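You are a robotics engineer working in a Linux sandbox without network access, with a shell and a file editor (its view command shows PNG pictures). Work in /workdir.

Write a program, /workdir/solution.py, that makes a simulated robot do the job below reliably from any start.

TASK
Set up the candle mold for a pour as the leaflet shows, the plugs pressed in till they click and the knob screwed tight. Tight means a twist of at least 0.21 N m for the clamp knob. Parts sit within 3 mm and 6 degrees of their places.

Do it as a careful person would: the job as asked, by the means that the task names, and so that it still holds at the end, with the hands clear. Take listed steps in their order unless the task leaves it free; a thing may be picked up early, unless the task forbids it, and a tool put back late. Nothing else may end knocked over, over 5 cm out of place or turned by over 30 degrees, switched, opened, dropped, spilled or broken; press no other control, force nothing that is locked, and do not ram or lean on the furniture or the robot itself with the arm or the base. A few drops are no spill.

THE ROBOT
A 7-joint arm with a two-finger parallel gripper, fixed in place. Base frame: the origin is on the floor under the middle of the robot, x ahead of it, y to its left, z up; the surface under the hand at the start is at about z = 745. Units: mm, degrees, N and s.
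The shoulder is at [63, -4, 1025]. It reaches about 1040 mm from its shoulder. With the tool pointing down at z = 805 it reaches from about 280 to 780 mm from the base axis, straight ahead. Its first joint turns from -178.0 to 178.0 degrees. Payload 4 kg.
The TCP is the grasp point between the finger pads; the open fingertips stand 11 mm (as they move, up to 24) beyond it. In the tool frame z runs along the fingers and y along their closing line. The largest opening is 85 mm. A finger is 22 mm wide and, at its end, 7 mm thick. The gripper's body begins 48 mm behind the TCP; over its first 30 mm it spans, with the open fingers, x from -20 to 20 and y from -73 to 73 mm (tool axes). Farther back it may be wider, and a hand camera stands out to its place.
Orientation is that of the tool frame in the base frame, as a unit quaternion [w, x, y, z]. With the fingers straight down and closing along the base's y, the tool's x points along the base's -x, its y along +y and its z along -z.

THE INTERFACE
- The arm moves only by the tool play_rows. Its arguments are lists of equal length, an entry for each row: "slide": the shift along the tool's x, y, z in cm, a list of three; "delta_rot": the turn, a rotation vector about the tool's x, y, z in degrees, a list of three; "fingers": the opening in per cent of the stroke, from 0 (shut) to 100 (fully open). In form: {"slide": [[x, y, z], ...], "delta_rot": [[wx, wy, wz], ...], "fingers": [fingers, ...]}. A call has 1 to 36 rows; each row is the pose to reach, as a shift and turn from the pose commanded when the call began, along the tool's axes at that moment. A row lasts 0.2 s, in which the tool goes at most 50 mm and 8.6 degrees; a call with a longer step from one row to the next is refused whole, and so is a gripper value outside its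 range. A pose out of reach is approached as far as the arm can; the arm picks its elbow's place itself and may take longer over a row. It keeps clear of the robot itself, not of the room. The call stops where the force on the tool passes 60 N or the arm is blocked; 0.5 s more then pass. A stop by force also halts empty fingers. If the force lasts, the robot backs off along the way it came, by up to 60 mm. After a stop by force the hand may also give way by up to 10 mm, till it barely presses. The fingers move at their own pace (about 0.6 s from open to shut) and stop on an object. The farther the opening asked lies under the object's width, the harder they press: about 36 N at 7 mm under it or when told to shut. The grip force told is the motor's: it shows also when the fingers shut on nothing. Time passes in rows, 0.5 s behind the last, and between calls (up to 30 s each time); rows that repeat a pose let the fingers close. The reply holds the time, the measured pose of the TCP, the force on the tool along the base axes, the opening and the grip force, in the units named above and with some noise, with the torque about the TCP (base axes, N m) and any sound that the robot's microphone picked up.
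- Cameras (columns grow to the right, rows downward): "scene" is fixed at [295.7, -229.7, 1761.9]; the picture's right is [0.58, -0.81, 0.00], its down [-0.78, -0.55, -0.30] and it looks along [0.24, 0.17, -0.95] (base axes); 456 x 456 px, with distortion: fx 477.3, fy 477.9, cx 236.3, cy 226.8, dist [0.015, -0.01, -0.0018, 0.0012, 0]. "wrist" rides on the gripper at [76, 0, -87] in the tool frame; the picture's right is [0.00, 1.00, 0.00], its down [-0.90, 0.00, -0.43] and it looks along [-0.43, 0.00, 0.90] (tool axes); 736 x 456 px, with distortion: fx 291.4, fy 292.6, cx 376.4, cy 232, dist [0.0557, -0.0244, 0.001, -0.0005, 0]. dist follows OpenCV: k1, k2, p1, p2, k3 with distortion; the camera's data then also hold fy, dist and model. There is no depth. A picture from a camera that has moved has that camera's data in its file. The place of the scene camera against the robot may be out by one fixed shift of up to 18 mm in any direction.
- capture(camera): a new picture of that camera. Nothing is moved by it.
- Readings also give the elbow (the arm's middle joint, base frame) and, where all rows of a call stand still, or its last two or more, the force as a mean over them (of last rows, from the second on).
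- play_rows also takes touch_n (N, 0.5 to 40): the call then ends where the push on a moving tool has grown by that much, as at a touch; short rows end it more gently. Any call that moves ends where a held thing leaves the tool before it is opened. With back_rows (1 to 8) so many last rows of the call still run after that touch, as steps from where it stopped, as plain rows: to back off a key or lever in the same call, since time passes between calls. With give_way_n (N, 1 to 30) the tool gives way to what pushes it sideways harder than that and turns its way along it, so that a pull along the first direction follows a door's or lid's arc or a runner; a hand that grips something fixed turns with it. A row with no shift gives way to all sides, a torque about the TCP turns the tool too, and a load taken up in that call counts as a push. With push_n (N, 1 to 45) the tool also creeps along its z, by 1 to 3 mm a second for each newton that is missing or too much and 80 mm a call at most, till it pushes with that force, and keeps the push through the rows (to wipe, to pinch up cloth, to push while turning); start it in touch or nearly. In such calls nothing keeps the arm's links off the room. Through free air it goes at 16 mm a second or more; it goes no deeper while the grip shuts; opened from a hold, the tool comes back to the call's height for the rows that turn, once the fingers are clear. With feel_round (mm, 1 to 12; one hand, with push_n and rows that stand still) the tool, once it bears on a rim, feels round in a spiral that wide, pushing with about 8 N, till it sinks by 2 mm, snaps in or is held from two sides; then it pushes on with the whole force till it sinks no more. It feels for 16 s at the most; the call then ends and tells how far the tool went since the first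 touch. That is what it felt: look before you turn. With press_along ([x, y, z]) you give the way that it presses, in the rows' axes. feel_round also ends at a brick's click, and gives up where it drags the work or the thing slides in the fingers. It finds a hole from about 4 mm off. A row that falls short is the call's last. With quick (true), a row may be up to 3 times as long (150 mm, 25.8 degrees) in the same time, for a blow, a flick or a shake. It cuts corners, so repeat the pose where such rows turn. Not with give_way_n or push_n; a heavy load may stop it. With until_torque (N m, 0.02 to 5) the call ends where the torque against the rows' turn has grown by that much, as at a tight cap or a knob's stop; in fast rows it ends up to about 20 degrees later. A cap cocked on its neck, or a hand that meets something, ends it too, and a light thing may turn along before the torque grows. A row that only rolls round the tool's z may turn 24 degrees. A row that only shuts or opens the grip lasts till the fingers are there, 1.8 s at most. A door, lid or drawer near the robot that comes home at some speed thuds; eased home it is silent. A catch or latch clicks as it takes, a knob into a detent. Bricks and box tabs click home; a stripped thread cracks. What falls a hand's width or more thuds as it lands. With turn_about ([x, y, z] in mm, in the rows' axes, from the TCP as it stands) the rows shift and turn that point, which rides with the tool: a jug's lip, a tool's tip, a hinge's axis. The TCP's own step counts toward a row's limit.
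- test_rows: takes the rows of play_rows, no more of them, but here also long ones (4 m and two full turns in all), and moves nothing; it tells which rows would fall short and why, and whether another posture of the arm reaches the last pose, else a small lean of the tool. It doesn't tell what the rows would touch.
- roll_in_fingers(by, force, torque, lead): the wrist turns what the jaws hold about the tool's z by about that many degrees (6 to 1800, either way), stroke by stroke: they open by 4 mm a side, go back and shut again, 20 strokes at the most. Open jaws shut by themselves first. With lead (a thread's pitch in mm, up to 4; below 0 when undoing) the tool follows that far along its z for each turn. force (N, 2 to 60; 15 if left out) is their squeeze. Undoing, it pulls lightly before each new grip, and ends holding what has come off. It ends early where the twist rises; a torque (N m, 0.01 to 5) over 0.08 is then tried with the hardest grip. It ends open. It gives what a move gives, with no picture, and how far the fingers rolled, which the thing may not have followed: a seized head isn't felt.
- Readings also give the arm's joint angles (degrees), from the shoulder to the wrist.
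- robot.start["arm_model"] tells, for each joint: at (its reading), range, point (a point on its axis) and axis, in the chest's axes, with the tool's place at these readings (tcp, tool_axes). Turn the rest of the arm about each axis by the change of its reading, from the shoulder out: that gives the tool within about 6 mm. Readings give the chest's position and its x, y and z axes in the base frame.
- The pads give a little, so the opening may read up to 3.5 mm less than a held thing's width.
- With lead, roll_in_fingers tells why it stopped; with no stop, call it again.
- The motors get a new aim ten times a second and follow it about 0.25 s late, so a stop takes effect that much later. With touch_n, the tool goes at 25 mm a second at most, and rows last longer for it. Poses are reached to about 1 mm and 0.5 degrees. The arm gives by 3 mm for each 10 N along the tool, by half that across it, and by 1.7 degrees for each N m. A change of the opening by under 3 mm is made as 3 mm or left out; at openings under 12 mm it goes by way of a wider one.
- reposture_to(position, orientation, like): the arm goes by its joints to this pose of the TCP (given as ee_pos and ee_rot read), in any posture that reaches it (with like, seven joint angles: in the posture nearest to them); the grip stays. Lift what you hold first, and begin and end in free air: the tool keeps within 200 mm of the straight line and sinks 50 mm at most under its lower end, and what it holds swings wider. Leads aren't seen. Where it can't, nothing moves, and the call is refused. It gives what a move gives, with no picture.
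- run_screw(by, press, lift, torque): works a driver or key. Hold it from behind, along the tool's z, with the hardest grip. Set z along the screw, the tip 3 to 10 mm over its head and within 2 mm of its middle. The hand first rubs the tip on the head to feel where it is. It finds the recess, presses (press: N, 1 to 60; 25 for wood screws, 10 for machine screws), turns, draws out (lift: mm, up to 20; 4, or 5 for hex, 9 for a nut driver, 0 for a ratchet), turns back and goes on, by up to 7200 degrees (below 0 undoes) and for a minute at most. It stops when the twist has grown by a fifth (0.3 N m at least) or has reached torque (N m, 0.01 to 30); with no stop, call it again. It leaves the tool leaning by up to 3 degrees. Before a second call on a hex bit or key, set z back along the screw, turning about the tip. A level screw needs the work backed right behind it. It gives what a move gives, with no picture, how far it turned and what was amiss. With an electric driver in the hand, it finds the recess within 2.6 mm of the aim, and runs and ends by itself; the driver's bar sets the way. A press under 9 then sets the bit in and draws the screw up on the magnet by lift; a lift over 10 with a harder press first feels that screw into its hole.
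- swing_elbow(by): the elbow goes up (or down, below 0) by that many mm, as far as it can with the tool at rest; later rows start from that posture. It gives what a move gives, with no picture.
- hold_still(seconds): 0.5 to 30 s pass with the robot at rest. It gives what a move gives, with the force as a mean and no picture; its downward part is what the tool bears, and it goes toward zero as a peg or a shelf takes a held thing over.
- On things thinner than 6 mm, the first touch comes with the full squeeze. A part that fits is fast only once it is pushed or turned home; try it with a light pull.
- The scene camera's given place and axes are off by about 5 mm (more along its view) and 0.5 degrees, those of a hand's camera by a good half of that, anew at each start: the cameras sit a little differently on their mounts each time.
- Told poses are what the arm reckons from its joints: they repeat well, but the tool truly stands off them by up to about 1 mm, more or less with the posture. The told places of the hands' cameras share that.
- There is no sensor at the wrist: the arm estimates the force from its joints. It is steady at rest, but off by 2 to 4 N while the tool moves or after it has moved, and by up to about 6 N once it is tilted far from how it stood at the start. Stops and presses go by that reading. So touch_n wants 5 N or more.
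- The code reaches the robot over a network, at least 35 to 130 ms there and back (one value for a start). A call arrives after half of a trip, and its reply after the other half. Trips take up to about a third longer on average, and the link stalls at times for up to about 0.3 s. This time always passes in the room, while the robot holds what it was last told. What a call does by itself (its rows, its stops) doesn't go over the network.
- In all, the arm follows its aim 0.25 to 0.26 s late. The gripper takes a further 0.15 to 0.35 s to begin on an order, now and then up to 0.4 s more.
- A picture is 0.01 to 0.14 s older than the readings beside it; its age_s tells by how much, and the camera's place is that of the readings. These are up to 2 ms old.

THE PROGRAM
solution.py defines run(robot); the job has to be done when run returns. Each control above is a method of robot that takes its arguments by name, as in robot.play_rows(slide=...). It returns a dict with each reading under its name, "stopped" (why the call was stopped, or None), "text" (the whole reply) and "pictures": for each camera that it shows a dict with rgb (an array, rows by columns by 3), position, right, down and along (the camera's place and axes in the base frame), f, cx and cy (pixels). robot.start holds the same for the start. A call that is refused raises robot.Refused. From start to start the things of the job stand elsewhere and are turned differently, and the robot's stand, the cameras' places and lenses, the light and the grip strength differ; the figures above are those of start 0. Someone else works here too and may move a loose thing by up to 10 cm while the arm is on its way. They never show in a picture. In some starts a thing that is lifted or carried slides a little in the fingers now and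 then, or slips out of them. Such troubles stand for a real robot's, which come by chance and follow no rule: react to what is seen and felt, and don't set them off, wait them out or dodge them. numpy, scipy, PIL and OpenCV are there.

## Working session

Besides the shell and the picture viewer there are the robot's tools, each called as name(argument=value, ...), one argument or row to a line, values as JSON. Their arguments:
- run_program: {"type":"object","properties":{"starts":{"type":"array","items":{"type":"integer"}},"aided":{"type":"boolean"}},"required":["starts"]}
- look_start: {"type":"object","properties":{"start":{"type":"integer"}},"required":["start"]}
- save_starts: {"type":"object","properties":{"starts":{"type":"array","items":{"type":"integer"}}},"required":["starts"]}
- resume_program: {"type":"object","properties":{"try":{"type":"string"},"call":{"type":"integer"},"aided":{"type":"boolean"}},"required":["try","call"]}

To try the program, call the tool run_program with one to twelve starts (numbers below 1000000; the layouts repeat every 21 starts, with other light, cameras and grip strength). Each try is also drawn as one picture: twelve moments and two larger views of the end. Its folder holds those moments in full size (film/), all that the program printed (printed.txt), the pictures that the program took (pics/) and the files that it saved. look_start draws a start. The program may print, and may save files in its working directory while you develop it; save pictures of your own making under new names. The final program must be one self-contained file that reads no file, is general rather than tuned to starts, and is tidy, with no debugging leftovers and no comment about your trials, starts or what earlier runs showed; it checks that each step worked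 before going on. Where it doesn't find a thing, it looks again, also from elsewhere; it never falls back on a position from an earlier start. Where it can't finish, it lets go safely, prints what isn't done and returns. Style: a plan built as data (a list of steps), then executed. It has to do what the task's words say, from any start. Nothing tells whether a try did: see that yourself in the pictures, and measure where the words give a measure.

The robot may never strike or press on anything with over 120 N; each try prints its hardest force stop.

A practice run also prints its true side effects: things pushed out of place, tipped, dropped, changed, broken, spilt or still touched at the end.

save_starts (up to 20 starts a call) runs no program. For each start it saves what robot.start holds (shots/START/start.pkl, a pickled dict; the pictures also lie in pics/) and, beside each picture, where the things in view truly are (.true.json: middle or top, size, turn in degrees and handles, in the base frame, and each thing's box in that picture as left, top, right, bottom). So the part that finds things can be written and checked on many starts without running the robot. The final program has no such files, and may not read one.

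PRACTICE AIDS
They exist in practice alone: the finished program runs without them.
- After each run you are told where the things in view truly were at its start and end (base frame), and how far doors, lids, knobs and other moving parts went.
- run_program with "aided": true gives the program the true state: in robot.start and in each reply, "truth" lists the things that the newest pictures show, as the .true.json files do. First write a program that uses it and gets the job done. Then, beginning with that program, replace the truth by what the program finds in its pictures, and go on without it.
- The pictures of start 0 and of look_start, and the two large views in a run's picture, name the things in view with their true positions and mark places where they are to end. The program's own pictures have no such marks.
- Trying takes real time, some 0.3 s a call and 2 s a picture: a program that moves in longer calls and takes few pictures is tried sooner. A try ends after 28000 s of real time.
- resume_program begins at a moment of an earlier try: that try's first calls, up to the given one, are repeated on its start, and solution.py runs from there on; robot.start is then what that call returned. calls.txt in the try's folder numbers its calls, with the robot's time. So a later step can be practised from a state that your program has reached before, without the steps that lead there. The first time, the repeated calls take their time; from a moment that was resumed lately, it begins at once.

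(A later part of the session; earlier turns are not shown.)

run_program(
  starts=[2,10,12,18,6,16],
)

```text
start 2: the program ran to its end; ended at 41 s after 25 calls; force stops 0; side effects: none; picture: runs/007_start2/film.png
truly, at the start (base frame, mm): wick pin middle [760.0, 56.0, 797.0], turned -90.0 degrees; wide mold tube middle [739.0, 407.0, 789.0], turned -111.0 degrees; wide centering ring middle [479.0, 129.0, 753.0], turned 113.0 degrees; wick pin middle [760.0, 16.0, 797.0], turned -90.0 degrees; slim mold tube middle [717.0, -6.0, 789.0], turned 126.0 degrees; slim centering ring middle [611.0, 56.0, 762.0], turned 20.0 degrees; wick pin middle [760.0, -24.0, 797.0], turned -90.0 degrees; slim mold tube middle [476.0, 358.0, 763.0], turned -90.0 degrees; slim centering ring middle [430.0, 39.0, 753.0], turned 137.0 degrees; wick pin middle [760.0, -64.0, 797.0], turned -90.0 degrees; wide mold tube middle [717.0, 563.0, 789.0], turned 167.0 degrees; wide centering ring middle [763.0, 112.0, 762.0], turned -111.0 degrees; clamp cross middle [603.0, -144.0, 762.0], turned -1.0 degrees; wide mold plug middle [560.0, 511.0, 764.0], turned -148.0 degrees; slim mold plug middle [594.0, 353.0, 764.0], turned -35.0 degrees; slim mold plug middle [759.0, 226.0, 764.0], turned -138.0 degrees
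truly, at the end (base frame, mm): wick pin middle [760.0, 56.0, 797.0], turned -90.0 degrees; wide mold tube middle [739.0, 407.0, 789.0], turned -111.0 degrees; wide centering ring middle [479.0, 129.0, 753.0], turned 113.0 degrees; wick pin middle [760.0, 16.0, 797.0], turned -90.0 degrees; slim mold tube middle [717.0, -6.0, 789.0], turned 126.0 degrees; slim centering ring middle [611.0, 56.0, 762.0], turned 20.0 degrees; wick pin middle [760.0, -24.0, 797.0], turned -90.0 degrees; slim mold tube middle [476.0, 358.0, 763.0], turned -90.0 degrees; slim centering ring middle [430.0, 39.0, 753.0], turned 137.0 degrees; wick pin middle [760.0, -64.0, 797.0], turned -90.0 degrees; wide mold tube middle [717.0, 563.0, 789.0], turned 167.0 degrees; wide centering ring middle [763.0, 112.0, 762.0], turned -111.0 degrees; clamp cross middle [603.0, -144.0, 762.0], turned -1.0 degrees; wide mold plug middle [560.0, 511.0, 764.0], turned -148.0 degrees; slim mold plug middle [594.0, 353.0, 764.0], turned -35.0 degrees; slim mold plug middle [759.0, 226.0, 764.0], turned -138.0 degrees

start 10: the program ran to its end; ended at 43 s after 25 calls; force stops 0; side effects: none; picture: runs/007_start10/film.png
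truly, at the start (base frame, mm): wick pin middle [710.0, 6.0, 797.0], turned -90.0 degrees; wide mold tube middle [700.0, 345.0, 789.0], turned -90.0 degrees; wide centering ring middle [411.0, 81.0, 753.0], turned 95.0 degrees; wick pin middle [710.0, -34.0, 797.0], turned -90.0 degrees; slim mold tube middle [663.0, 265.0, 789.0], turned 12.0 degrees; slim centering ring middle [726.0, 194.0, 762.0], turned 91.0 degrees; wick pin middle [710.0, -74.0, 797.0], turned -90.0 degrees; slim mold tube middle [396.0, 365.0, 780.0], turned 177.0 degrees; slim centering ring middle [486.0, -104.0, 762.0], turned -54.0 degrees; wick pin middle [710.0, -114.0, 797.0], turned -90.0 degrees; wide mold tube middle [811.0, 411.0, 768.0], turned 90.0 degrees; wide centering ring middle [654.0, -30.0, 762.0], turned -57.0 degrees; clamp cross middle [561.0, -202.0, 762.0], turned -17.0 degrees; wide mold plug middle [649.0, 457.0, 764.0], turned -68.0 degrees; slim mold plug middle [542.0, 441.0, 764.0], turned 153.0 degrees; slim mold plug middle [705.0, 97.0, 764.0], turned -26.0 degrees
truly, at the end (base frame, mm): wick pin middle [710.0, 6.0, 797.0], turned -90.0 degrees; wide mold tube middle [700.0, 345.0, 789.0], turned -90.0 degrees; wide centering ring middle [411.0, 81.0, 753.0], turned 95.0 degrees; wick pin middle [710.0, -34.0, 797.0], turned -90.0 degrees; slim mold tube middle [663.0, 265.0, 789.0], turned 12.0 degrees; slim centering ring middle [726.0, 194.0, 762.0], turned 91.0 degrees; wick pin middle [710.0, -74.0, 797.0], turned -90.0 degrees; slim mold tube middle [396.0, 365.0, 780.0], turned 177.0 degrees; slim centering ring middle [486.0, -104.0, 762.0], turned -54.0 degrees; wick pin middle [710.0, -114.0, 797.0], turned -90.0 degrees; wide mold tube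 middle [811.0, 411.0, 768.0], turned 90.0 degrees; wide centering ring middle [654.0, -30.0, 762.0], turned -57.0 degrees; clamp cross middle [561.0, -202.0, 762.0], turned -17.0 degrees; wide mold plug middle [649.0, 457.0, 764.0], turned -68.0 degrees; slim mold plug middle [542.0, 441.0, 764.0], turned 153.0 degrees; slim mold plug middle [705.0, 97.0, 764.0], turned -26.0 degrees

start 12: the program ran to its end; ended at 42 s after 25 calls; force stops 0; side effects: none; picture: runs/007_start12/film.png
truly, at the start (base frame, mm): wick pin middle [710.0, -44.0, 797.0], turned -90.0 degrees; wide mold tube middle [620.0, 292.0, 789.0], turned -149.0 degrees; wide centering ring middle [459.0, 68.0, 753.0], turned 1.0 degrees; slim mold tube middle [745.0, 137.0, 789.0], turned -84.0 degrees; slim centering ring middle [615.0, -45.0, 762.0], turned -90.0 degrees; slim mold tube middle [574.0, 437.0, 789.0], turned 142.0 degrees; slim centering ring middle [437.0, -67.0, 753.0], turned -169.0 degrees; wick pin middle [710.0, -164.0, 797.0], turned -90.0 degrees; wide mold tube middle [776.0, 504.0, 768.0], turned 148.0 degrees; wide centering ring middle [615.0, -115.0, 762.0], turned -90.0 degrees; clamp cross middle [624.0, -324.0, 758.0], turned 92.0 degrees; wide mold plug middle [511.0, 214.0, 764.0], turned -170.0 degrees; slim mold plug middle [499.0, 293.0, 764.0], turned 133.0 degrees; slim mold plug middle [716.0, 49.0, 764.0], turned -160.0 degrees; wide mold plug middle [646.0, 216.0, 764.0], turned -100.0 degrees; clamp knob middle [759.0, -214.0, 763.0], turned 160.0 degrees
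truly, at the end (base frame, mm): wick pin middle [710.0, -44.0, 797.0], turned -90.0 degrees; wide mold tube middle [620.0, 292.0, 789.0], turned -149.0 degrees; wide centering ring middle [459.0, 68.0, 753.0], turned 1.0 degrees; wick pin middle [710.0, -84.0, 797.0], turned -90.0 degrees; slim mold tube middle [745.0, 137.0, 789.0], turned -84.0 degrees; slim centering ring middle [615.0, -45.0, 762.0], turned -90.0 degrees; wick pin middle [710.0, -124.0, 797.0], turned -90.0 degrees; slim mold tube middle [574.0, 437.0, 789.0], turned 142.0 degrees; slim centering ring middle [437.0, -67.0, 753.0], turned -169.0 degrees; wide mold tube middle [776.0, 504.0, 768.0], turned 148.0 degrees; wide centering ring middle [615.0, -115.0, 762.0], turned -90.0 degrees; clamp cross middle [624.0, -324.0, 758.0], turned 92.0 degrees; wide mold plug middle [511.0, 214.0, 764.0], turned -170.0 degrees; slim mold plug middle [499.0, 293.0, 764.0], turned 133.0 degrees; slim mold plug middle [716.0, 49.0, 764.0], turned -160.0 degrees; wide mold plug middle [646.0, 216.0, 764.0], turned -100.0 degrees

start 18: the program ran to its end; ended at 40 s after 25 calls; force stops 0; side effects: none; picture: runs/007_start18/film.png
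truly, at the start (base frame, mm): wick pin middle [710.0, 6.0, 797.0], turned -90.0 degrees; wide mold tube middle [700.0, 345.0, 789.0], turned -90.0 degrees; wide centering ring middle [499.0, 15.0, 762.0], turned -158.0 degrees; wick pin middle [710.0, -34.0, 797.0], turned -90.0 degrees; slim mold tube middle [700.0, 270.0, 789.0], turned -90.0 degrees; slim centering ring middle [744.0, 123.0, 762.0], turned 116.0 degrees; wick pin middle [710.0, -74.0, 797.0], turned -90.0 degrees; slim mold tube middle [413.0, 242.0, 780.0], turned -57.0 degrees; slim centering ring middle [493.0, -58.0, 762.0], turned 160.0 degrees; wick pin middle [710.0, -114.0, 797.0], turned -90.0 degrees; wide mold tube middle [787.0, 438.0, 785.0], turned 37.0 degrees; wide centering ring middle [654.0, -13.0, 762.0], turned 26.0 degrees; clamp cross middle [517.0, -195.0, 762.0], turned -100.0 degrees; wide mold plug middle [502.0, 365.0, 764.0], turned -151.0 degrees; slim mold plug middle [526.0, 458.0, 764.0], turned 7.0 degrees; slim mold plug middle [615.0, 270.0, 764.0], turned -90.0 degrees
truly, at the end (base frame, mm): wick pin middle [710.0, 6.0, 797.0], turned -90.0 degrees; wide mold tube middle [700.0, 345.0, 789.0], turned -90.0 degrees; wide centering ring middle [499.0, 15.0, 762.0], turned -158.0 degrees; wick pin middle [710.0, -34.0, 797.0], turned -90.0 degrees; slim mold tube middle [700.0, 270.0, 789.0], turned -90.0 degrees; slim centering ring middle [744.0, 123.0, 762.0], turned 116.0 degrees; wick pin middle [710.0, -74.0, 797.0], turned -90.0 degrees; slim mold tube middle [413.0, 242.0, 780.0], turned -57.0 degrees; slim centering ring middle [493.0, -58.0, 762.0], turned 160.0 degrees; wick pin middle [710.0, -114.0, 797.0], turned -90.0 degrees; wide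 mold tube middle [787.0, 438.0, 785.0], turned 37.0 degrees; wide centering ring middle [654.0, -13.0, 762.0], turned 26.0 degrees; clamp cross middle [517.0, -195.0, 762.0], turned -100.0 degrees; wide mold plug middle [502.0, 365.0, 764.0], turned -151.0 degrees; slim mold plug middle [526.0, 458.0, 764.0], turned 7.0 degrees; slim mold plug middle [615.0, 270.0, 764.0], turned -90.0 degrees

start 6: the program ran to its end; ended at 40 s after 25 calls; force stops 0; side effects: none; picture: runs/007_start6/film.png
truly, at the start (base frame, mm): wick pin middle [760.0, 6.0, 797.0], turned -90.0 degrees; wide mold tube middle [750.0, 345.0, 789.0], turned -90.0 degrees; wide centering ring middle [563.0, 15.0, 762.0], turned -141.0 degrees; wick pin middle [760.0, -34.0, 797.0], turned -90.0 degrees; slim mold tube middle [777.0, 72.0, 789.0], turned 126.0 degrees; slim centering ring middle [749.0, 153.0, 762.0], turned 130.0 degrees; wick pin middle [760.0, -74.0, 797.0], turned -90.0 degrees; slim mold tube middle [429.0, 254.0, 780.0], turned 14.0 degrees; slim centering ring middle [528.0, -154.0, 759.0], turned -45.0 degrees; wick pin middle [760.0, -114.0, 797.0], turned -90.0 degrees; wide mold tube middle [784.0, 405.0, 789.0], turned 1.0 degrees; wide centering ring middle [645.0, -59.0, 762.0], turned -131.0 degrees; clamp cross middle [681.0, -255.0, 760.0], turned -144.0 degrees; wide mold plug middle [445.0, 113.0, 755.0], turned 57.0 degrees; slim mold plug middle [649.0, 377.0, 764.0], turned 13.0 degrees; slim mold plug middle [753.0, 285.0, 764.0], turned -167.0 degrees
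truly, at the end (base frame, mm): wick pin middle [760.0, 6.0, 797.0], turned -90.0 degrees; wide mold tube middle [750.0, 345.0, 789.0], turned -90.0 degrees; wide centering ring middle [563.0, 15.0, 762.0], turned -141.0 degrees; wick pin middle [760.0, -34.0, 797.0], turned -90.0 degrees; slim mold tube middle [777.0, 72.0, 789.0], turned 126.0 degrees; slim centering ring middle [749.0, 153.0, 762.0], turned 130.0 degrees; wick pin middle [760.0, -74.0, 797.0], turned -90.0 degrees; slim mold tube middle [429.0, 254.0, 780.0], turned 14.0 degrees; slim centering ring middle [528.0, -154.0, 759.0], turned -45.0 degrees; wick pin middle [760.0, -114.0, 797.0], turned -90.0 degrees; wide mold tube middle [784.0, 405.0, 789.0], turned 1.0 degrees; wide centering ring middle [645.0, -59.0, 762.0], turned -131.0 degrees; clamp cross middle [681.0, -255.0, 760.0], turned -144.0 degrees; wide mold plug middle [445.0, 113.0, 755.0], turned 57.0 degrees; slim mold plug middle [649.0, 377.0, 764.0], turned 13.0 degrees; slim mold plug middle [753.0, 285.0, 764.0], turned -167.0 degrees

start 16: the program ran to its end; ended at 42 s after 25 calls; force stops 0; side effects: none; picture: runs/007_start16/film.png
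truly, at the start (base frame, mm): wick pin middle [710.0, 56.0, 797.0], turned -90.0 degrees; wide mold tube middle [720.0, 384.0, 789.0], turned -103.0 degrees; wide centering ring middle [540.0, 55.0, 762.0], turned -90.0 degrees; wick pin middle [710.0, 16.0, 797.0], turned -90.0 degrees; slim mold tube middle [714.0, 321.0, 789.0], turned -170.0 degrees; slim centering ring middle [663.0, 54.0, 762.0], turned -89.0 degrees; wick pin middle [710.0, -24.0, 797.0], turned -90.0 degrees; slim mold tube middle [549.0, 460.0, 789.0], turned 76.0 degrees; slim centering ring middle [450.0, 28.0, 753.0], turned -93.0 degrees; wick pin middle [710.0, -64.0, 797.0], turned -90.0 degrees; wide mold tube middle [660.0, 495.0, 789.0], turned 62.0 degrees; wide centering ring middle [574.0, -18.0, 762.0], turned -7.0 degrees; clamp cross middle [559.0, -201.0, 761.0], turned 76.0 degrees; wide mold plug middle [428.0, 195.0, 755.0], turned 55.0 degrees; slim mold plug middle [479.0, 425.0, 762.0], turned -58.0 degrees; slim mold plug middle [630.0, 318.0, 764.0], turned 29.0 degrees
truly, at the end (base frame, mm): wick pin middle [710.0, 56.0, 797.0], turned -90.0 degrees; wide mold tube middle [720.0, 384.0, 789.0], turned -103.0 degrees; wide centering ring middle [540.0, 55.0, 762.0], turned -90.0 degrees; wick pin middle [710.0, 16.0, 797.0], turned -90.0 degrees; slim mold tube middle [714.0, 321.0, 789.0], turned -170.0 degrees; slim centering ring middle [663.0, 54.0, 762.0], turned -89.0 degrees; slim mold tube middle [549.0, 460.0, 789.0], turned 76.0 degrees; slim centering ring middle [450.0, 28.0, 753.0], turned -93.0 degrees; wide mold tube middle [660.0, 495.0, 789.0], turned 62.0 degrees; wide centering ring middle [574.0, -18.0, 762.0], turned -7.0 degrees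; clamp cross middle [559.0, -201.0, 761.0], turned 76.0 degrees; wide mold plug middle [428.0, 195.0, 755.0], turned 55.0 degrees; slim mold plug middle [479.0, 425.0, 762.0], turned -58.0 degrees; slim mold plug middle [630.0, 318.0, 764.0], turned 29.0 degrees; wide mold plug middle [699.0, 148.0, 764.0], turned -93.0 degrees; clamp knob middle [738.0, -181.0, 763.0], turned -113.0 degrees
```

```bash
cd /workdir; for r in runs/007*; do tail -n 3 $r/log.txt | head -1; done; cut -c1-190 runs/007_start2/log.txt | grep -v capture | sed -E 's/F=.*J=/J=/' | head -26
```

```text
[  0.29   0.72 -11.03] [-0.17  0.17  0.09] [579.61 139.35 766.19] 44.90881441682976 0.1510713510545379 [-0.03 -0.97  0.56]
[-0.47 -3.03 -8.95] [-0.22  0.01 -0.07] [580.58  89.16 766.29] 45.23223403549956 0.20297864669216953 [ 0.63 -0.61  0.61]
[-0.85  1.13 -6.05] [-0.38 -0.12  0.11] [580.23 190.02 766.19] 44.96122230973672 0.16757083553608262 [ 0.21 -0.72  0.67]
[ 3.17  0.68 -2.75] [-0.4   0.25  0.  ] [579.62 139.18 766.23] 44.85492731326703 0.17298444539034216 [ 0.47 -0.54  0.58]
[-0.9  -2.05 -6.08] [0.06 0.14 0.15] [630.83 190.7  766.17] 45.21810245056593 0.21893009854852655 [-0.55  0.33  0.38]
[ 3.66  1.56 -0.48] [-0.12 -0.09  0.1 ] [630.44 138.69 766.06] 44.6990518661303 0.2054262819496704 [0.91 0.7  0.58]
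  #1 reposture_to 0  t=7.3 p=[458.2, -176.7, 1029.2] J=[-2, 11, 26, 100, -6, 58, 6] 
[24. 10.  0. 99. -0. 58.  0.]
  #3 play_rows 9  t=9.9 p=[455.1, 87.4, 1030.4] J=[19, 6, 8, 104, -1, 58, 2] 
[-13.   6.   0. 104.   0.  57.  -0.]
  #5 play_rows 9  t=12.4 p=[467.9, 362.9, 1030.2] J=[38, 25, -6, 79, 3, 64, -2] 
[-42.  25.   0.  79.  -0.  64.   0.]
  #7 play_rows 8  t=14.9 p=[692.6, 366.2, 1028.9] J=[30, 56, -1, 22, 1, 88, 0] 
[-30.  56.   0.  21.  -0.  89.  -0.]
  #9 play_rows 9  t=17.5 p=[693.7, 90.6, 1030.8] J=[9, 38, 2, 56, -2, 74, 1] 
[-8. 39.  0. 55.  0. 74. -0.]
  #11 play_rows 9  t=20.1 p=[695.7, -184.7, 1030.0] J=[-13, 42, 8, 49, -6, 77, 3] 
[16. 42.  0. 48.  0. 77.  0.]
[626. 190. 766.] 45.00000000000001
  #13 play_rows 17  t=25.4 p=[626.5, 190.1, 942.6] J=[32, 46, 31, 61, -22, 78, -126] 
[ -19.   44.    0.   60.    0.   76. -140.] True
  #15 play_rows 10  t=28.1 p=[599.8, 249.8, 930.0] J=[48, 48, 27, 61, 2, 76, -96] 
[ -36.   47.    0.   60.  -22.   78. -108.] True
  #17 play_rows 11  t=31.1 p=[662.1, 181.8, 939.5] J=[15, 62, 4, 25, -9, 104, -25] 
[-14.  62.   0.  24.   5. 104. -27.] True
  #19 play_rows 12  t=34.3 p=[582.7, 141.4, 927.2] J=[-6, 29, -19, 98, -8, 37, 45] 
[-7. 27.  0. 98. 23. 40. 57.] True
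  #21 play_rows 11  t=37.2 p=[617.7, 225.9, 936.3] J=[22, 48, -15, 56, 23, 82, 67] 
[-28.  47.   0.  56. -12.  80.  73.] True
  #23 play_rows 11  t=40.3 p=[668.5, 174.1, 934.1] J=[8, 68, -30, 16, 19, 110, 140] 
[-12.  67.   0.  16.   9. 110. 145.] False
[-0.9  -2.05 -6.08] [0.06 0.14 0.15] [630.83 190.7  766.17] 45.21810245056593 0.21893009854852655 [-0.55  0.33  0.38]
```

```bash
cd /workdir && ls && wc -l src/*.py w/*.py && cat src/00_head.py src/10_geometry.py src/20_shapes.py
```

```text
pics
runs
shots
solution.py
src
start0
w
   15 src/00_head.py
   91 src/10_geometry.py
  100 src/20_shapes.py
  117 src/30_camera.py
  156 src/40_fit.py
  236 src/50_find.py
  147 src/60_arm.py
   11 w/a.py
   34 w/dev.py
   20 w/e1.py
   45 w/explib.py
   13 w/geo.py
   35 w/lib.py
    6 w/mont.py
   20 w/v0.py
 1046 total
"""Sets up the candle mold as its leaflet shows: plugs, wick pins, tubes, centering rings,
clamp cross, clamp knob.

Everything is found with the wrist camera, by fitting models of the parts to edges in its
pictures. Units are mm, degrees and N, in the robot's base frame.
"""
import itertools
from dataclasses import dataclass, field

import cv2
import numpy as np
from scipy import ndimage
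from scipy.optimize import least_squares
from scipy.spatial.transform import Rotation

# ---------------------------------------------------------------- geometry

UP = np.array([0.0, 0.0, 1.0])


def vec(*values):
    return np.array(values, float)


def norm(v):
    return float(np.linalg.norm(v))


def unit(v):
    v = np.asarray(v, float)
    return v / np.maximum(np.linalg.norm(v, axis=-1, keepdims=True), 1e-9)


def wrap(angle, period=360.0):
    return (angle + period / 2) % period - period / 2


def bearing(v):
    """Compass angle of a vector's horizontal part, in degrees."""
    return float(np.degrees(np.arctan2(v[1], v[0])))


def compass(angle):
    return vec(np.cos(np.radians(angle)), np.sin(np.radians(angle)), 0)


def angle_between(a, b):
    return float(np.degrees(np.arccos(np.clip(unit(a) @ unit(b), -1, 1))))


def turn(axis, degrees):
    return Rotation.from_rotvec(unit(axis) * np.radians(degrees)).as_matrix()


def turn_vector(matrix):
    return Rotation.from_matrix(matrix).as_rotvec(degrees=True)


def from_turn_vector(degrees):
    return Rotation.from_rotvec(degrees, degrees=True).as_matrix()


def swing(a, b):
    """The shortest rotation that takes direction a to direction b."""
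    axis = np.cross(unit(a), unit(b))
    if norm(axis) < 1e-9:
        axis = np.cross(a, vec(0.6, 0.8, 0.0) if abs(a[2]) > 0.5 else UP)
    return turn(axis, angle_between(a, b))


class Pose:
    """A rigid frame: origin p and axes R (as columns)."""

    def __init__(self, p, R=None):
        self.p = np.array(p, float)
        self.R = np.eye(3) if R is None else np.array(R, float)

    def __mul__(self, other):
        return Pose(self.p + self.R @ other.p, self.R @ other.R)

    def inverse(self):
        return Pose(-self.R.T @ self.p, self.R.T)

    def to_world(self, points):
        return np.asarray(points, float) @ self.R.T + self.p

    def to_local(self, points):
        return (np.asarray(points, float) - self.p) @ self.R

    def shifted(self, shift):
        return Pose(self.p + shift, self.R)

    def raised(self, height):
        return self.shifted(UP * height)

    @property
    def axis(self):
        return self.R[:, 2]

    @property
    def tilt(self):
        return angle_between(self.axis, UP)

    @property
    def yaw(self):
        return bearing(swing(self.axis, UP) @ self.R[:, 0])


# ---------------------------------------------------------------- the kit

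TABLE_Z = 745.0
MAT_Z = 754.0


def circle(radius, z, count=48, centre=(0.0, 0.0)):
    a = np.linspace(0, 2 * np.pi, count, endpoint=False)
    return np.c_[centre[0] + radius * np.cos(a), centre[1] + radius * np.sin(a), np.full(count, z)]


def lathe(*profile, centre=(0.0, 0.0)):
    """Corner points of a convex round solid, from (radius, height) pairs."""
    return np.vstack([circle(r, z, centre=centre) for r, z in profile])


def cuboid(xs, ys, zs):
    return np.array(list(itertools.product(xs, ys, zs)), float)


@dataclass(frozen=True)
class Mark:
    """A circle on a flat face that shows as an edge in brightness."""
    radius: float
    z: float
    facing: int           # +1 on the top face, -1 on the underside
    outward: int          # +1 brighter outside, -1 darker outside


@dataclass(eq=False)
class Kind:
    """A sort of part. Its frame lies in the middle of its underside, with z along its axis."""
    family: str
    size: str
    count: int
    colour: str
    radius: float
    height: float
    solids: list          # convex pieces, as corner points
    marks: list
    grip_radius: float    # of the cylinder that the fingers take
    grip_floor: float     # the fingertips stay above this height
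    two_ended: bool = False

    @property
    def name(self):
        return f"{self.size} {self.family}".strip()

    def middle(self, pose):
        return pose.p + pose.axis * self.height / 2


def plug_kind(size, colour, r):
    return Kind("plug", size, 2, colour, r + 4.5, 20.0,
                [lathe((r + 4.5, 0), (r + 4.5, 6)), lathe((r, 6), (r, 18), (r - 2.6, 20))],
                [Mark(4.7, 20, 1, 1)], r, 7.0)


def ring_kind(size, colour, r):
    return Kind("ring", size, 2, colour, r + 4, 16.0,
                [lathe((r + 4, 5.3), (r + 4, 16)), lathe((r - 2, 0), (r, 2.5), (r, 5.3))],
                [Mark(r - 3.05, 16, 1, 1), Mark(7.5, 16, 1, -1), Mark(2.1, 16, 1, 1),
                 Mark(r - 3.05, 0, -1, 1)], r + 4, 7.0)


def tube_kind(size, r):
    marks = [Mark(radius, z, facing, outward) for z, facing in ((70, 1), (0, -1))
             for radius, outward in ((r + 0.7, 1), (r + 3.1, -1))]
    return Kind("tube", size, 2, "metal", r + 3.1, 70.0, [lathe((r + 3.1, 0), (r + 3.1, 70))],
                marks, r + 3.1, 42.0, two_ended=True)


def cross_kind(arm):
    ends = [lathe((8.8, 0), (8.8, 4.5), centre=arm * compass(a)[:2]) for a in (0, 90, 180, 270)]
    bars = [cuboid((-arm, arm), (-4.7, 4.7), (0, 4.5)), cuboid((-4.7, 4.7), (-arm, arm), (0, 4.5))]
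    return Kind("cross", "", 1, "red", arm + 8.8, 16.0, [lathe((11.8, 0), (11.8, 16))] + bars + ends,
                [Mark(4.5, 16, 1, 1)], 11.8, 5.5)


# The mold base. Its frame lies on the plate, at the post; the wide sockets are on its x axis.
SOCKET_OFFSET = 55.2
SOCKETS = [("wide", vec(SOCKET_OFFSET, 0, 0)), ("wide", vec(-SOCKET_OFFSET, 0, 0)),
           ("slim", vec(0, SOCKET_OFFSET, 0)), ("slim", vec(0, -SOCKET_OFFSET, 0))]
SOCKET_RADIUS = {"wide": 28.4, "slim": 22.3}
SOCKET_HEIGHT = 3.0
PLATE_Z = MAT_Z + 12
PLATE_HALF = 77.0
POST_HEIGHT = 116.5

PLUGS = {"wide": plug_kind("wide", "orange", 20.7), "slim": plug_kind("slim", "blue", 14.7)}
RINGS = {"wide": ring_kind("wide", "orange", 20.7), "slim": ring_kind("slim", "blue", 14.7)}
TUBES = {"wide": tube_kind("wide", 20.7), "slim": tube_kind("slim", 14.7)}
PIN = Kind("pin", "", 4, "brass", 2.0, 87.0, [lathe((1, 0), (2, 2), (2, 85), (1, 87))], [],
           2.0, 62.0, two_ended=True)
CROSS = cross_kind(SOCKET_OFFSET)
KNOB = Kind("knob", "", 1, "black", 16.3, 18.0, [lathe((16.3, 6), (16.3, 18)), lathe((8, 0), (8, 6))],
            [Mark(4.3, 18, 1, 1)], 16.3, 6.0)
KINDS = [*PLUGS.values(), *RINGS.values(), CROSS, *TUBES.values(), PIN, KNOB]
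```

```bash
cd /workdir && cat src/30_camera.py src/40_fit.py
```

```text
# ---------------------------------------------------------------- the hand and its camera

CAMERA = Pose(vec(76.4, 0, -86.6), turn(vec(0, 1, 0), -25.45) @ turn(UP, 90))


def fingertip_reach(opening):
    """How far the fingertips stand beyond the TCP at an opening."""
    return float(np.interp(opening, (0, 21, 32, 42.4, 54, 64.5, 75, 85.3),
                           (24, 24, 23.3, 22.1, 20.2, 17.8, 14.8, 11.1)))


def finger_boxes(opening):
    """The fingers as boxes (low corner, high corner) in the tool frame."""
    tip, y = fingertip_reach(opening), opening / 2
    left = [((-11, y, tip - 12), (11, y + 10, tip)),
            ((-11, y, tip - 38), (11, y + 15, tip - 12)),
            ((-14, y, tip - 56), (14, y + 26, tip - 38)),
            ((-20, max(y - 20, 8), -80), (20, min(y + 48, 73), tip - 52))]
    right = [((lo[0], -hi[1], lo[2]), (hi[0], -lo[1], hi[2])) for lo, hi in left]
    return left + right


HAND_BOXES = [((-20, -40, -100), (20, 40, -48)),       # palm
              ((-58, -22, -112), (-20, 22, -62)),      # box behind the palm
              ((40, -20, -128), (108, 20, -76)),       # camera
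              ((40, -48, -185), (92, 48, -125)),       # the arm's own camera housing
              ((-47, -32, -350), (47, 32, -92)),       # wrist
              ((-32, -47, -350), (32, 47, -92))]


def ramp(x, low, high):
    return np.clip((x - low) / (high - low), 0, 1)


class View:
    """A picture of the wrist camera, with the place that it was taken from."""

    def __init__(self, picture, tool, opening, mount):
        self.rgb = picture["rgb"].astype(np.float32)
        self.tool, self.opening = tool, opening
        self.focal = vec(picture["f"], picture.get("fy", picture["f"]))
        self.centre = vec(picture["cx"], picture["cy"])
        self.dist = np.array(picture.get("dist", np.zeros(5)), float)
        self.remount(mount)

    def remount(self, mount):
        self.pose = self.tool * mount
        self.maps = {}

    def project(self, points, pose=None):
        q = (pose or self.pose).to_local(points)
        x, y = (q[..., i] / np.maximum(q[..., 2], 1.0) for i in (0, 1))
        k1, k2, p1, p2, k3 = self.dist
        r2 = np.minimum(x * x + y * y, 2.8)
        k = 1 + r2 * (k1 + r2 * (k2 + r2 * k3))
        return self.centre + self.focal * np.stack([x * k + 2 * p1 * x * y + p2 * (r2 + 2 * x * x),
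                                                    y * k + 2 * p2 * x * y + p1 * (r2 + 2 * y * y)], -1)

    def ray(self, pixel):
        x, y = cv2.undistortPoints(((pixel - self.centre) / self.focal).reshape(1, 1, 2),
                                   np.eye(3), self.dist).ravel()
        return unit(self.pose.R @ vec(x, y, 1))

    def at_height(self, pixel, z):
        ray = self.ray(pixel)
        return self.pose.p + ray * (z - self.pose.p[2]) / min(ray[2], -1e-3)

    def scale(self, point):
        """Pixels per mm at a point."""
        return self.focal[0] / max(self.pose.to_local(point)[2], 1.0)

    def sample(self, name, pixels):
        u, v = (np.atleast_2d(pixels[..., i]).astype(np.float32) for i in (0, 1))
        image = self.map(name)
        border = cv2.BORDER_CONSTANT if name == "free" else cv2.BORDER_REPLICATE
        values = cv2.remap(image, u, v, cv2.INTER_LINEAR, borderMode=border)
        return values.reshape(pixels.shape[:-1] + image.shape[2:])

    def sees(self, points):
        return self.sample("free", self.project(points)) > 0.99

    def map(self, name):
        if name not in self.maps:
            self.maps[name] = self.make_map(name).astype(np.float32)
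        return self.maps[name]

    def make_map(self, name):
        if name == "rgb":
            return cv2.GaussianBlur(self.rgb, (0, 0), 0.6)
        if name == "light":
            return self.map("rgb").mean(2)
        if name == "hsv":
            return cv2.cvtColor(cv2.GaussianBlur(self.rgb, (0, 0), 0.8), cv2.COLOR_RGB2HSV)
        if name == "free":
            return self.free_of_hand()
        hue, saturation, value = cv2.split(self.map("hsv"))
        if name == "black":
            r, g, b = cv2.split(cv2.GaussianBlur(self.rgb, (0, 0), 1.0))
            level = max(float(np.percentile(value, 60)), 100.0)
            return (ramp(value, 0.72 * min(level, 140), 0.55 * min(level, 140)) * ramp(saturation, 0.45, 0.3)
                    * ramp((g - r) / (g + 20), 0.13, 0.05))
        middle, width, pale = {"orange": (24, 13, 0.42), "blue": (218, 20, 0.40), "red": (356, 16, 0.28),
                               "brass": (52, 22, 0.36), "green": (172, 30, 0.17)}[name]
        return (ramp(abs(wrap(hue - middle)), width + 5, width - 5) * ramp(saturation, pale - 0.1, pale + 0.1)
                * ramp(value * saturation, 6, 14))

    def free_of_hand(self):
        """1 where the picture shows the room, 0 where it shows the gripper or its own border."""
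        free = np.zeros(self.rgb.shape[:2], np.uint8)
        free[3:-3, 3:-3] = 1
        for lo, hi in finger_boxes(self.opening) + HAND_BOXES[:1]:
            corners = cuboid((lo[0], hi[0]), (lo[1], hi[1]), (max(lo[2], -70), hi[2]))
            pixels = self.project(self.tool.to_world(corners))
            cv2.fillConvexPoly(free, cv2.convexHull(np.round(pixels).astype(np.int32)), 0)
        return cv2.erode(free, np.ones((5, 5), np.uint8))


# ---------------------------------------------------------------- fitting models to edges

STEP = 0.5      # pixels between the samples across an edge


def hulls(kind, pose, view):
    """For each convex piece, its outline: corner points (in the part's frame) and their pixels."""
    result = []
    for solid in kind.solids:
        pixels = view.project(pose.to_world(solid))
        order = cv2.convexHull(pixels.astype(np.float32), returnPoints=False).ravel()
        result.append((solid[order], pixels[order]))
    return result


def outward(pixels):
    """Normals of the sides of a convex polygon in the picture."""
    sides = np.roll(pixels, -1, 0) - pixels
    normals = unit(np.c_[sides[:, 1], -sides[:, 0]])
    return normals * np.sign(np.sum(normals * (pixels - pixels.mean(0))))


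def silhouette(kind, pose, view):
    """Points on the outline of a part as a view shows it, and the outline's normals there."""
    pieces = [(corners, pixels, outward(pixels)) for corners, pixels in hulls(kind, pose, view)]
    points, normals = [], []
    for corners, pixels, sides in pieces:
        run = np.r_[0, np.cumsum(np.linalg.norm(np.roll(pixels, -1, 0) - pixels, axis=1))]
        along = np.linspace(0, run[-1], int(np.clip(run[-1] / 2.5, 12, 160)), endpoint=False)
        i = np.clip(np.searchsorted(run, along, side="right") - 1, 0, len(corners) - 1)
        share = ((along - run[i]) / np.maximum(run[i + 1] - run[i], 1e-9))[:, None]
        spots = corners[i] + share * (np.roll(corners, -1, 0)[i] - corners[i])
        beside = view.project(pose.to_world(spots)) + 1.2 * sides[i]
        keep = np.ones(len(spots), bool)
        for _, other, other_sides in pieces:
            if other is not pixels:
                keep &= (beside @ other_sides.T - np.sum(other * other_sides, 1)).max(1) > 0.6
        points.append(spots[keep])
        normals.append(sides[i][keep])
    return np.vstack(points), np.vstack(normals)


def circle_normals(points, pose, view):
    pixels = view.project(pose.to_world(points))
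    sides = np.roll(pixels, -1, 0) - np.roll(pixels, 1, 0)
    normals = unit(np.c_[sides[:, 1], -sides[:, 0]])
    return normals * np.sign(np.sum(normals * (pixels - pixels.mean(0))))


def model_edges(kind, pose, view):
    """The edges that a view should show of a part, as (points, normals, look) groups."""
    points, normals = silhouette(kind, pose, view)
    groups = []
    for mark in kind.marks:
        middle = pose.to_world(vec(0, 0, mark.z))
        size = mark.radius * view.scale(middle)
        if mark.facing * pose.axis @ unit(view.pose.p - middle) > 0.2 and size > 2.5:
            rim = circle(mark.radius, mark.z, int(np.clip(2.5 * size, 12, 100)))
            groups.append((rim, circle_normals(rim, pose, view), mark.outward))
            if mark.radius >= kind.radius:
                apart = abs(points[:, 2] - mark.z) > 1
                points, normals = points[apart], normals[apart]
    return [(points, normals, kind.colour)] + groups


def find_edges(view, pixels, normals, look, reach):
    """Searches across each model point for its edge; gives offsets in pixels and weights (0 to 1).

    look is a colour (the outline of something of that colour), "metal" (any contrast), "ridge"
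    (a bright line), or +1 / -1 (brighter / darker along the normal).
    """
    pad = 8
    offsets = np.arange(-round(reach / STEP) - pad, round(reach / STEP) + pad + 1) * STEP
    across = pixels[:, None] + normals[:, None] * offsets[None, :, None]
    along = np.c_[-normals[:, 1], normals[:, 0]][:, None]
    rgb = sum(view.sample("rgb", across + k * along) for k in (-1, 0, 1)) / 3
    level = rgb.mean((1, 2))[:, None] + 25
    slope = ndimage.gaussian_filter1d(rgb, 0.7 / STEP, axis=1, order=1) / STEP
    contrast = np.sqrt((slope ** 2).mean(2)) / level
    if look == "ridge":
        light = rgb.mean(2)
        response = (ndimage.gaussian_filter1d(light, 1.5 / STEP, axis=1)
                    - ndimage.gaussian_filter1d(light, 3.0 / STEP, axis=1)) / level
    elif look == "metal":
        response = contrast
    elif look in (1, -1):
        response = look * slope.mean(2) / level
    else:
        drop = -ndimage.gaussian_filter1d(view.sample(look, across), 1.2 / STEP, axis=1, order=1) / STEP
        response = 0.3 * drop if reach > 2 else contrast * ramp(drop, 0.02, 0.12)
    inner = response[:, pad:-pad]
    peaks = (inner >= response[:, pad - 1:-pad - 1]) & (inner > response[:, pad + 1:-pad + 1])
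    nearness = 1 - 0.5 * (offsets[pad:-pad] / reach) ** 2
    best = np.argmax(np.sqrt(np.maximum(inner, 0)) * peaks * nearness, 1)
    rows = np.arange(len(best))
    before, here, after = (response[rows, best + pad + k] for k in (-1, 0, 1))
    shift = np.clip(0.5 * (after - before) / np.maximum(2 * here - before - after, 1e-9), -0.5, 0.5)
    return offsets[best + pad] + STEP * shift, ramp(here, 0.008, 0.03) * peaks[rows, best]


def match_edges(kind, pose, view, reach):
    """The model points in free view, their normals, and the offsets and weights of the edges found."""
    found = []
    for points, normals, look in model_edges(kind, pose, view):
        points = pose.to_world(points)
        pixels = view.project(points)
        free = view.sample("free", pixels) > 0.99 if len(points) else np.zeros(0, bool)
        if free.any():
            found.append((points[free], normals[free],
                          *find_edges(view, pixels[free], normals[free], look, reach)))
    return [np.concatenate(column) for column in zip(*found)]


def agreement(kind, pose, views):
    """The share of a part's expected edges that the views show in their places."""
    shares = []
    for view in views:
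        found = match_edges(kind, pose, view, 2.0)
        if found:
            shares.append(found[3] * np.exp(-0.5 * (found[2] / 0.8) ** 2))
    return float(np.concatenate(shares).mean()) if shares else 0.0


def fit(kind, pose, views, freedom=np.eye(6), reaches=(8, 5, 3, 3, 2, 1.5, 1.5)):
    """Moves a part's pose till its edges lie on those of the views.

    The rows of freedom are the allowed motions: a shift (mm) and a turn about the part's middle
    (scaled to mm at its rim).
    """
    lever = max(kind.radius, kind.height / 2)
    for reach in reaches:
        middle = kind.middle(pose)
        normal, right = np.eye(len(freedom)) * 2.0, np.zeros(len(freedom))
        for view in views:
            found = match_edges(kind, pose, view, reach)
            if not found:
                continue
            points, normals, offsets, weights = found
            pixels = view.project(points)
            per_mm = np.stack([np.sum((view.project(points + 0.1 * e) - pixels) * normals, 1) / 0.1
                               for e in np.eye(3)], 1)
            slopes = np.c_[per_mm, np.cross(points - middle, per_mm) / lever] @ freedom.T
            weights = weights / (1 + (offsets / (0.35 * reach)) ** 2)
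            normal += slopes.T @ (slopes * weights[:, None])
            right += slopes.T @ (offsets * weights)
        move = np.linalg.solve(normal, right) @ freedom
        rotation = from_turn_vector(np.degrees(move[3:] / lever))
        pose = Pose(middle + move[:3] + rotation @ (pose.p - middle), rotation @ pose.R)
    return pose


def motions(shifts=(), turns=()):
    """The freedom for fit: shifts along and turns about the given directions."""
    return np.array([np.r_[d, 0, 0, 0] for d in shifts] + [np.r_[0, 0, 0, d] for d in turns], float)
```

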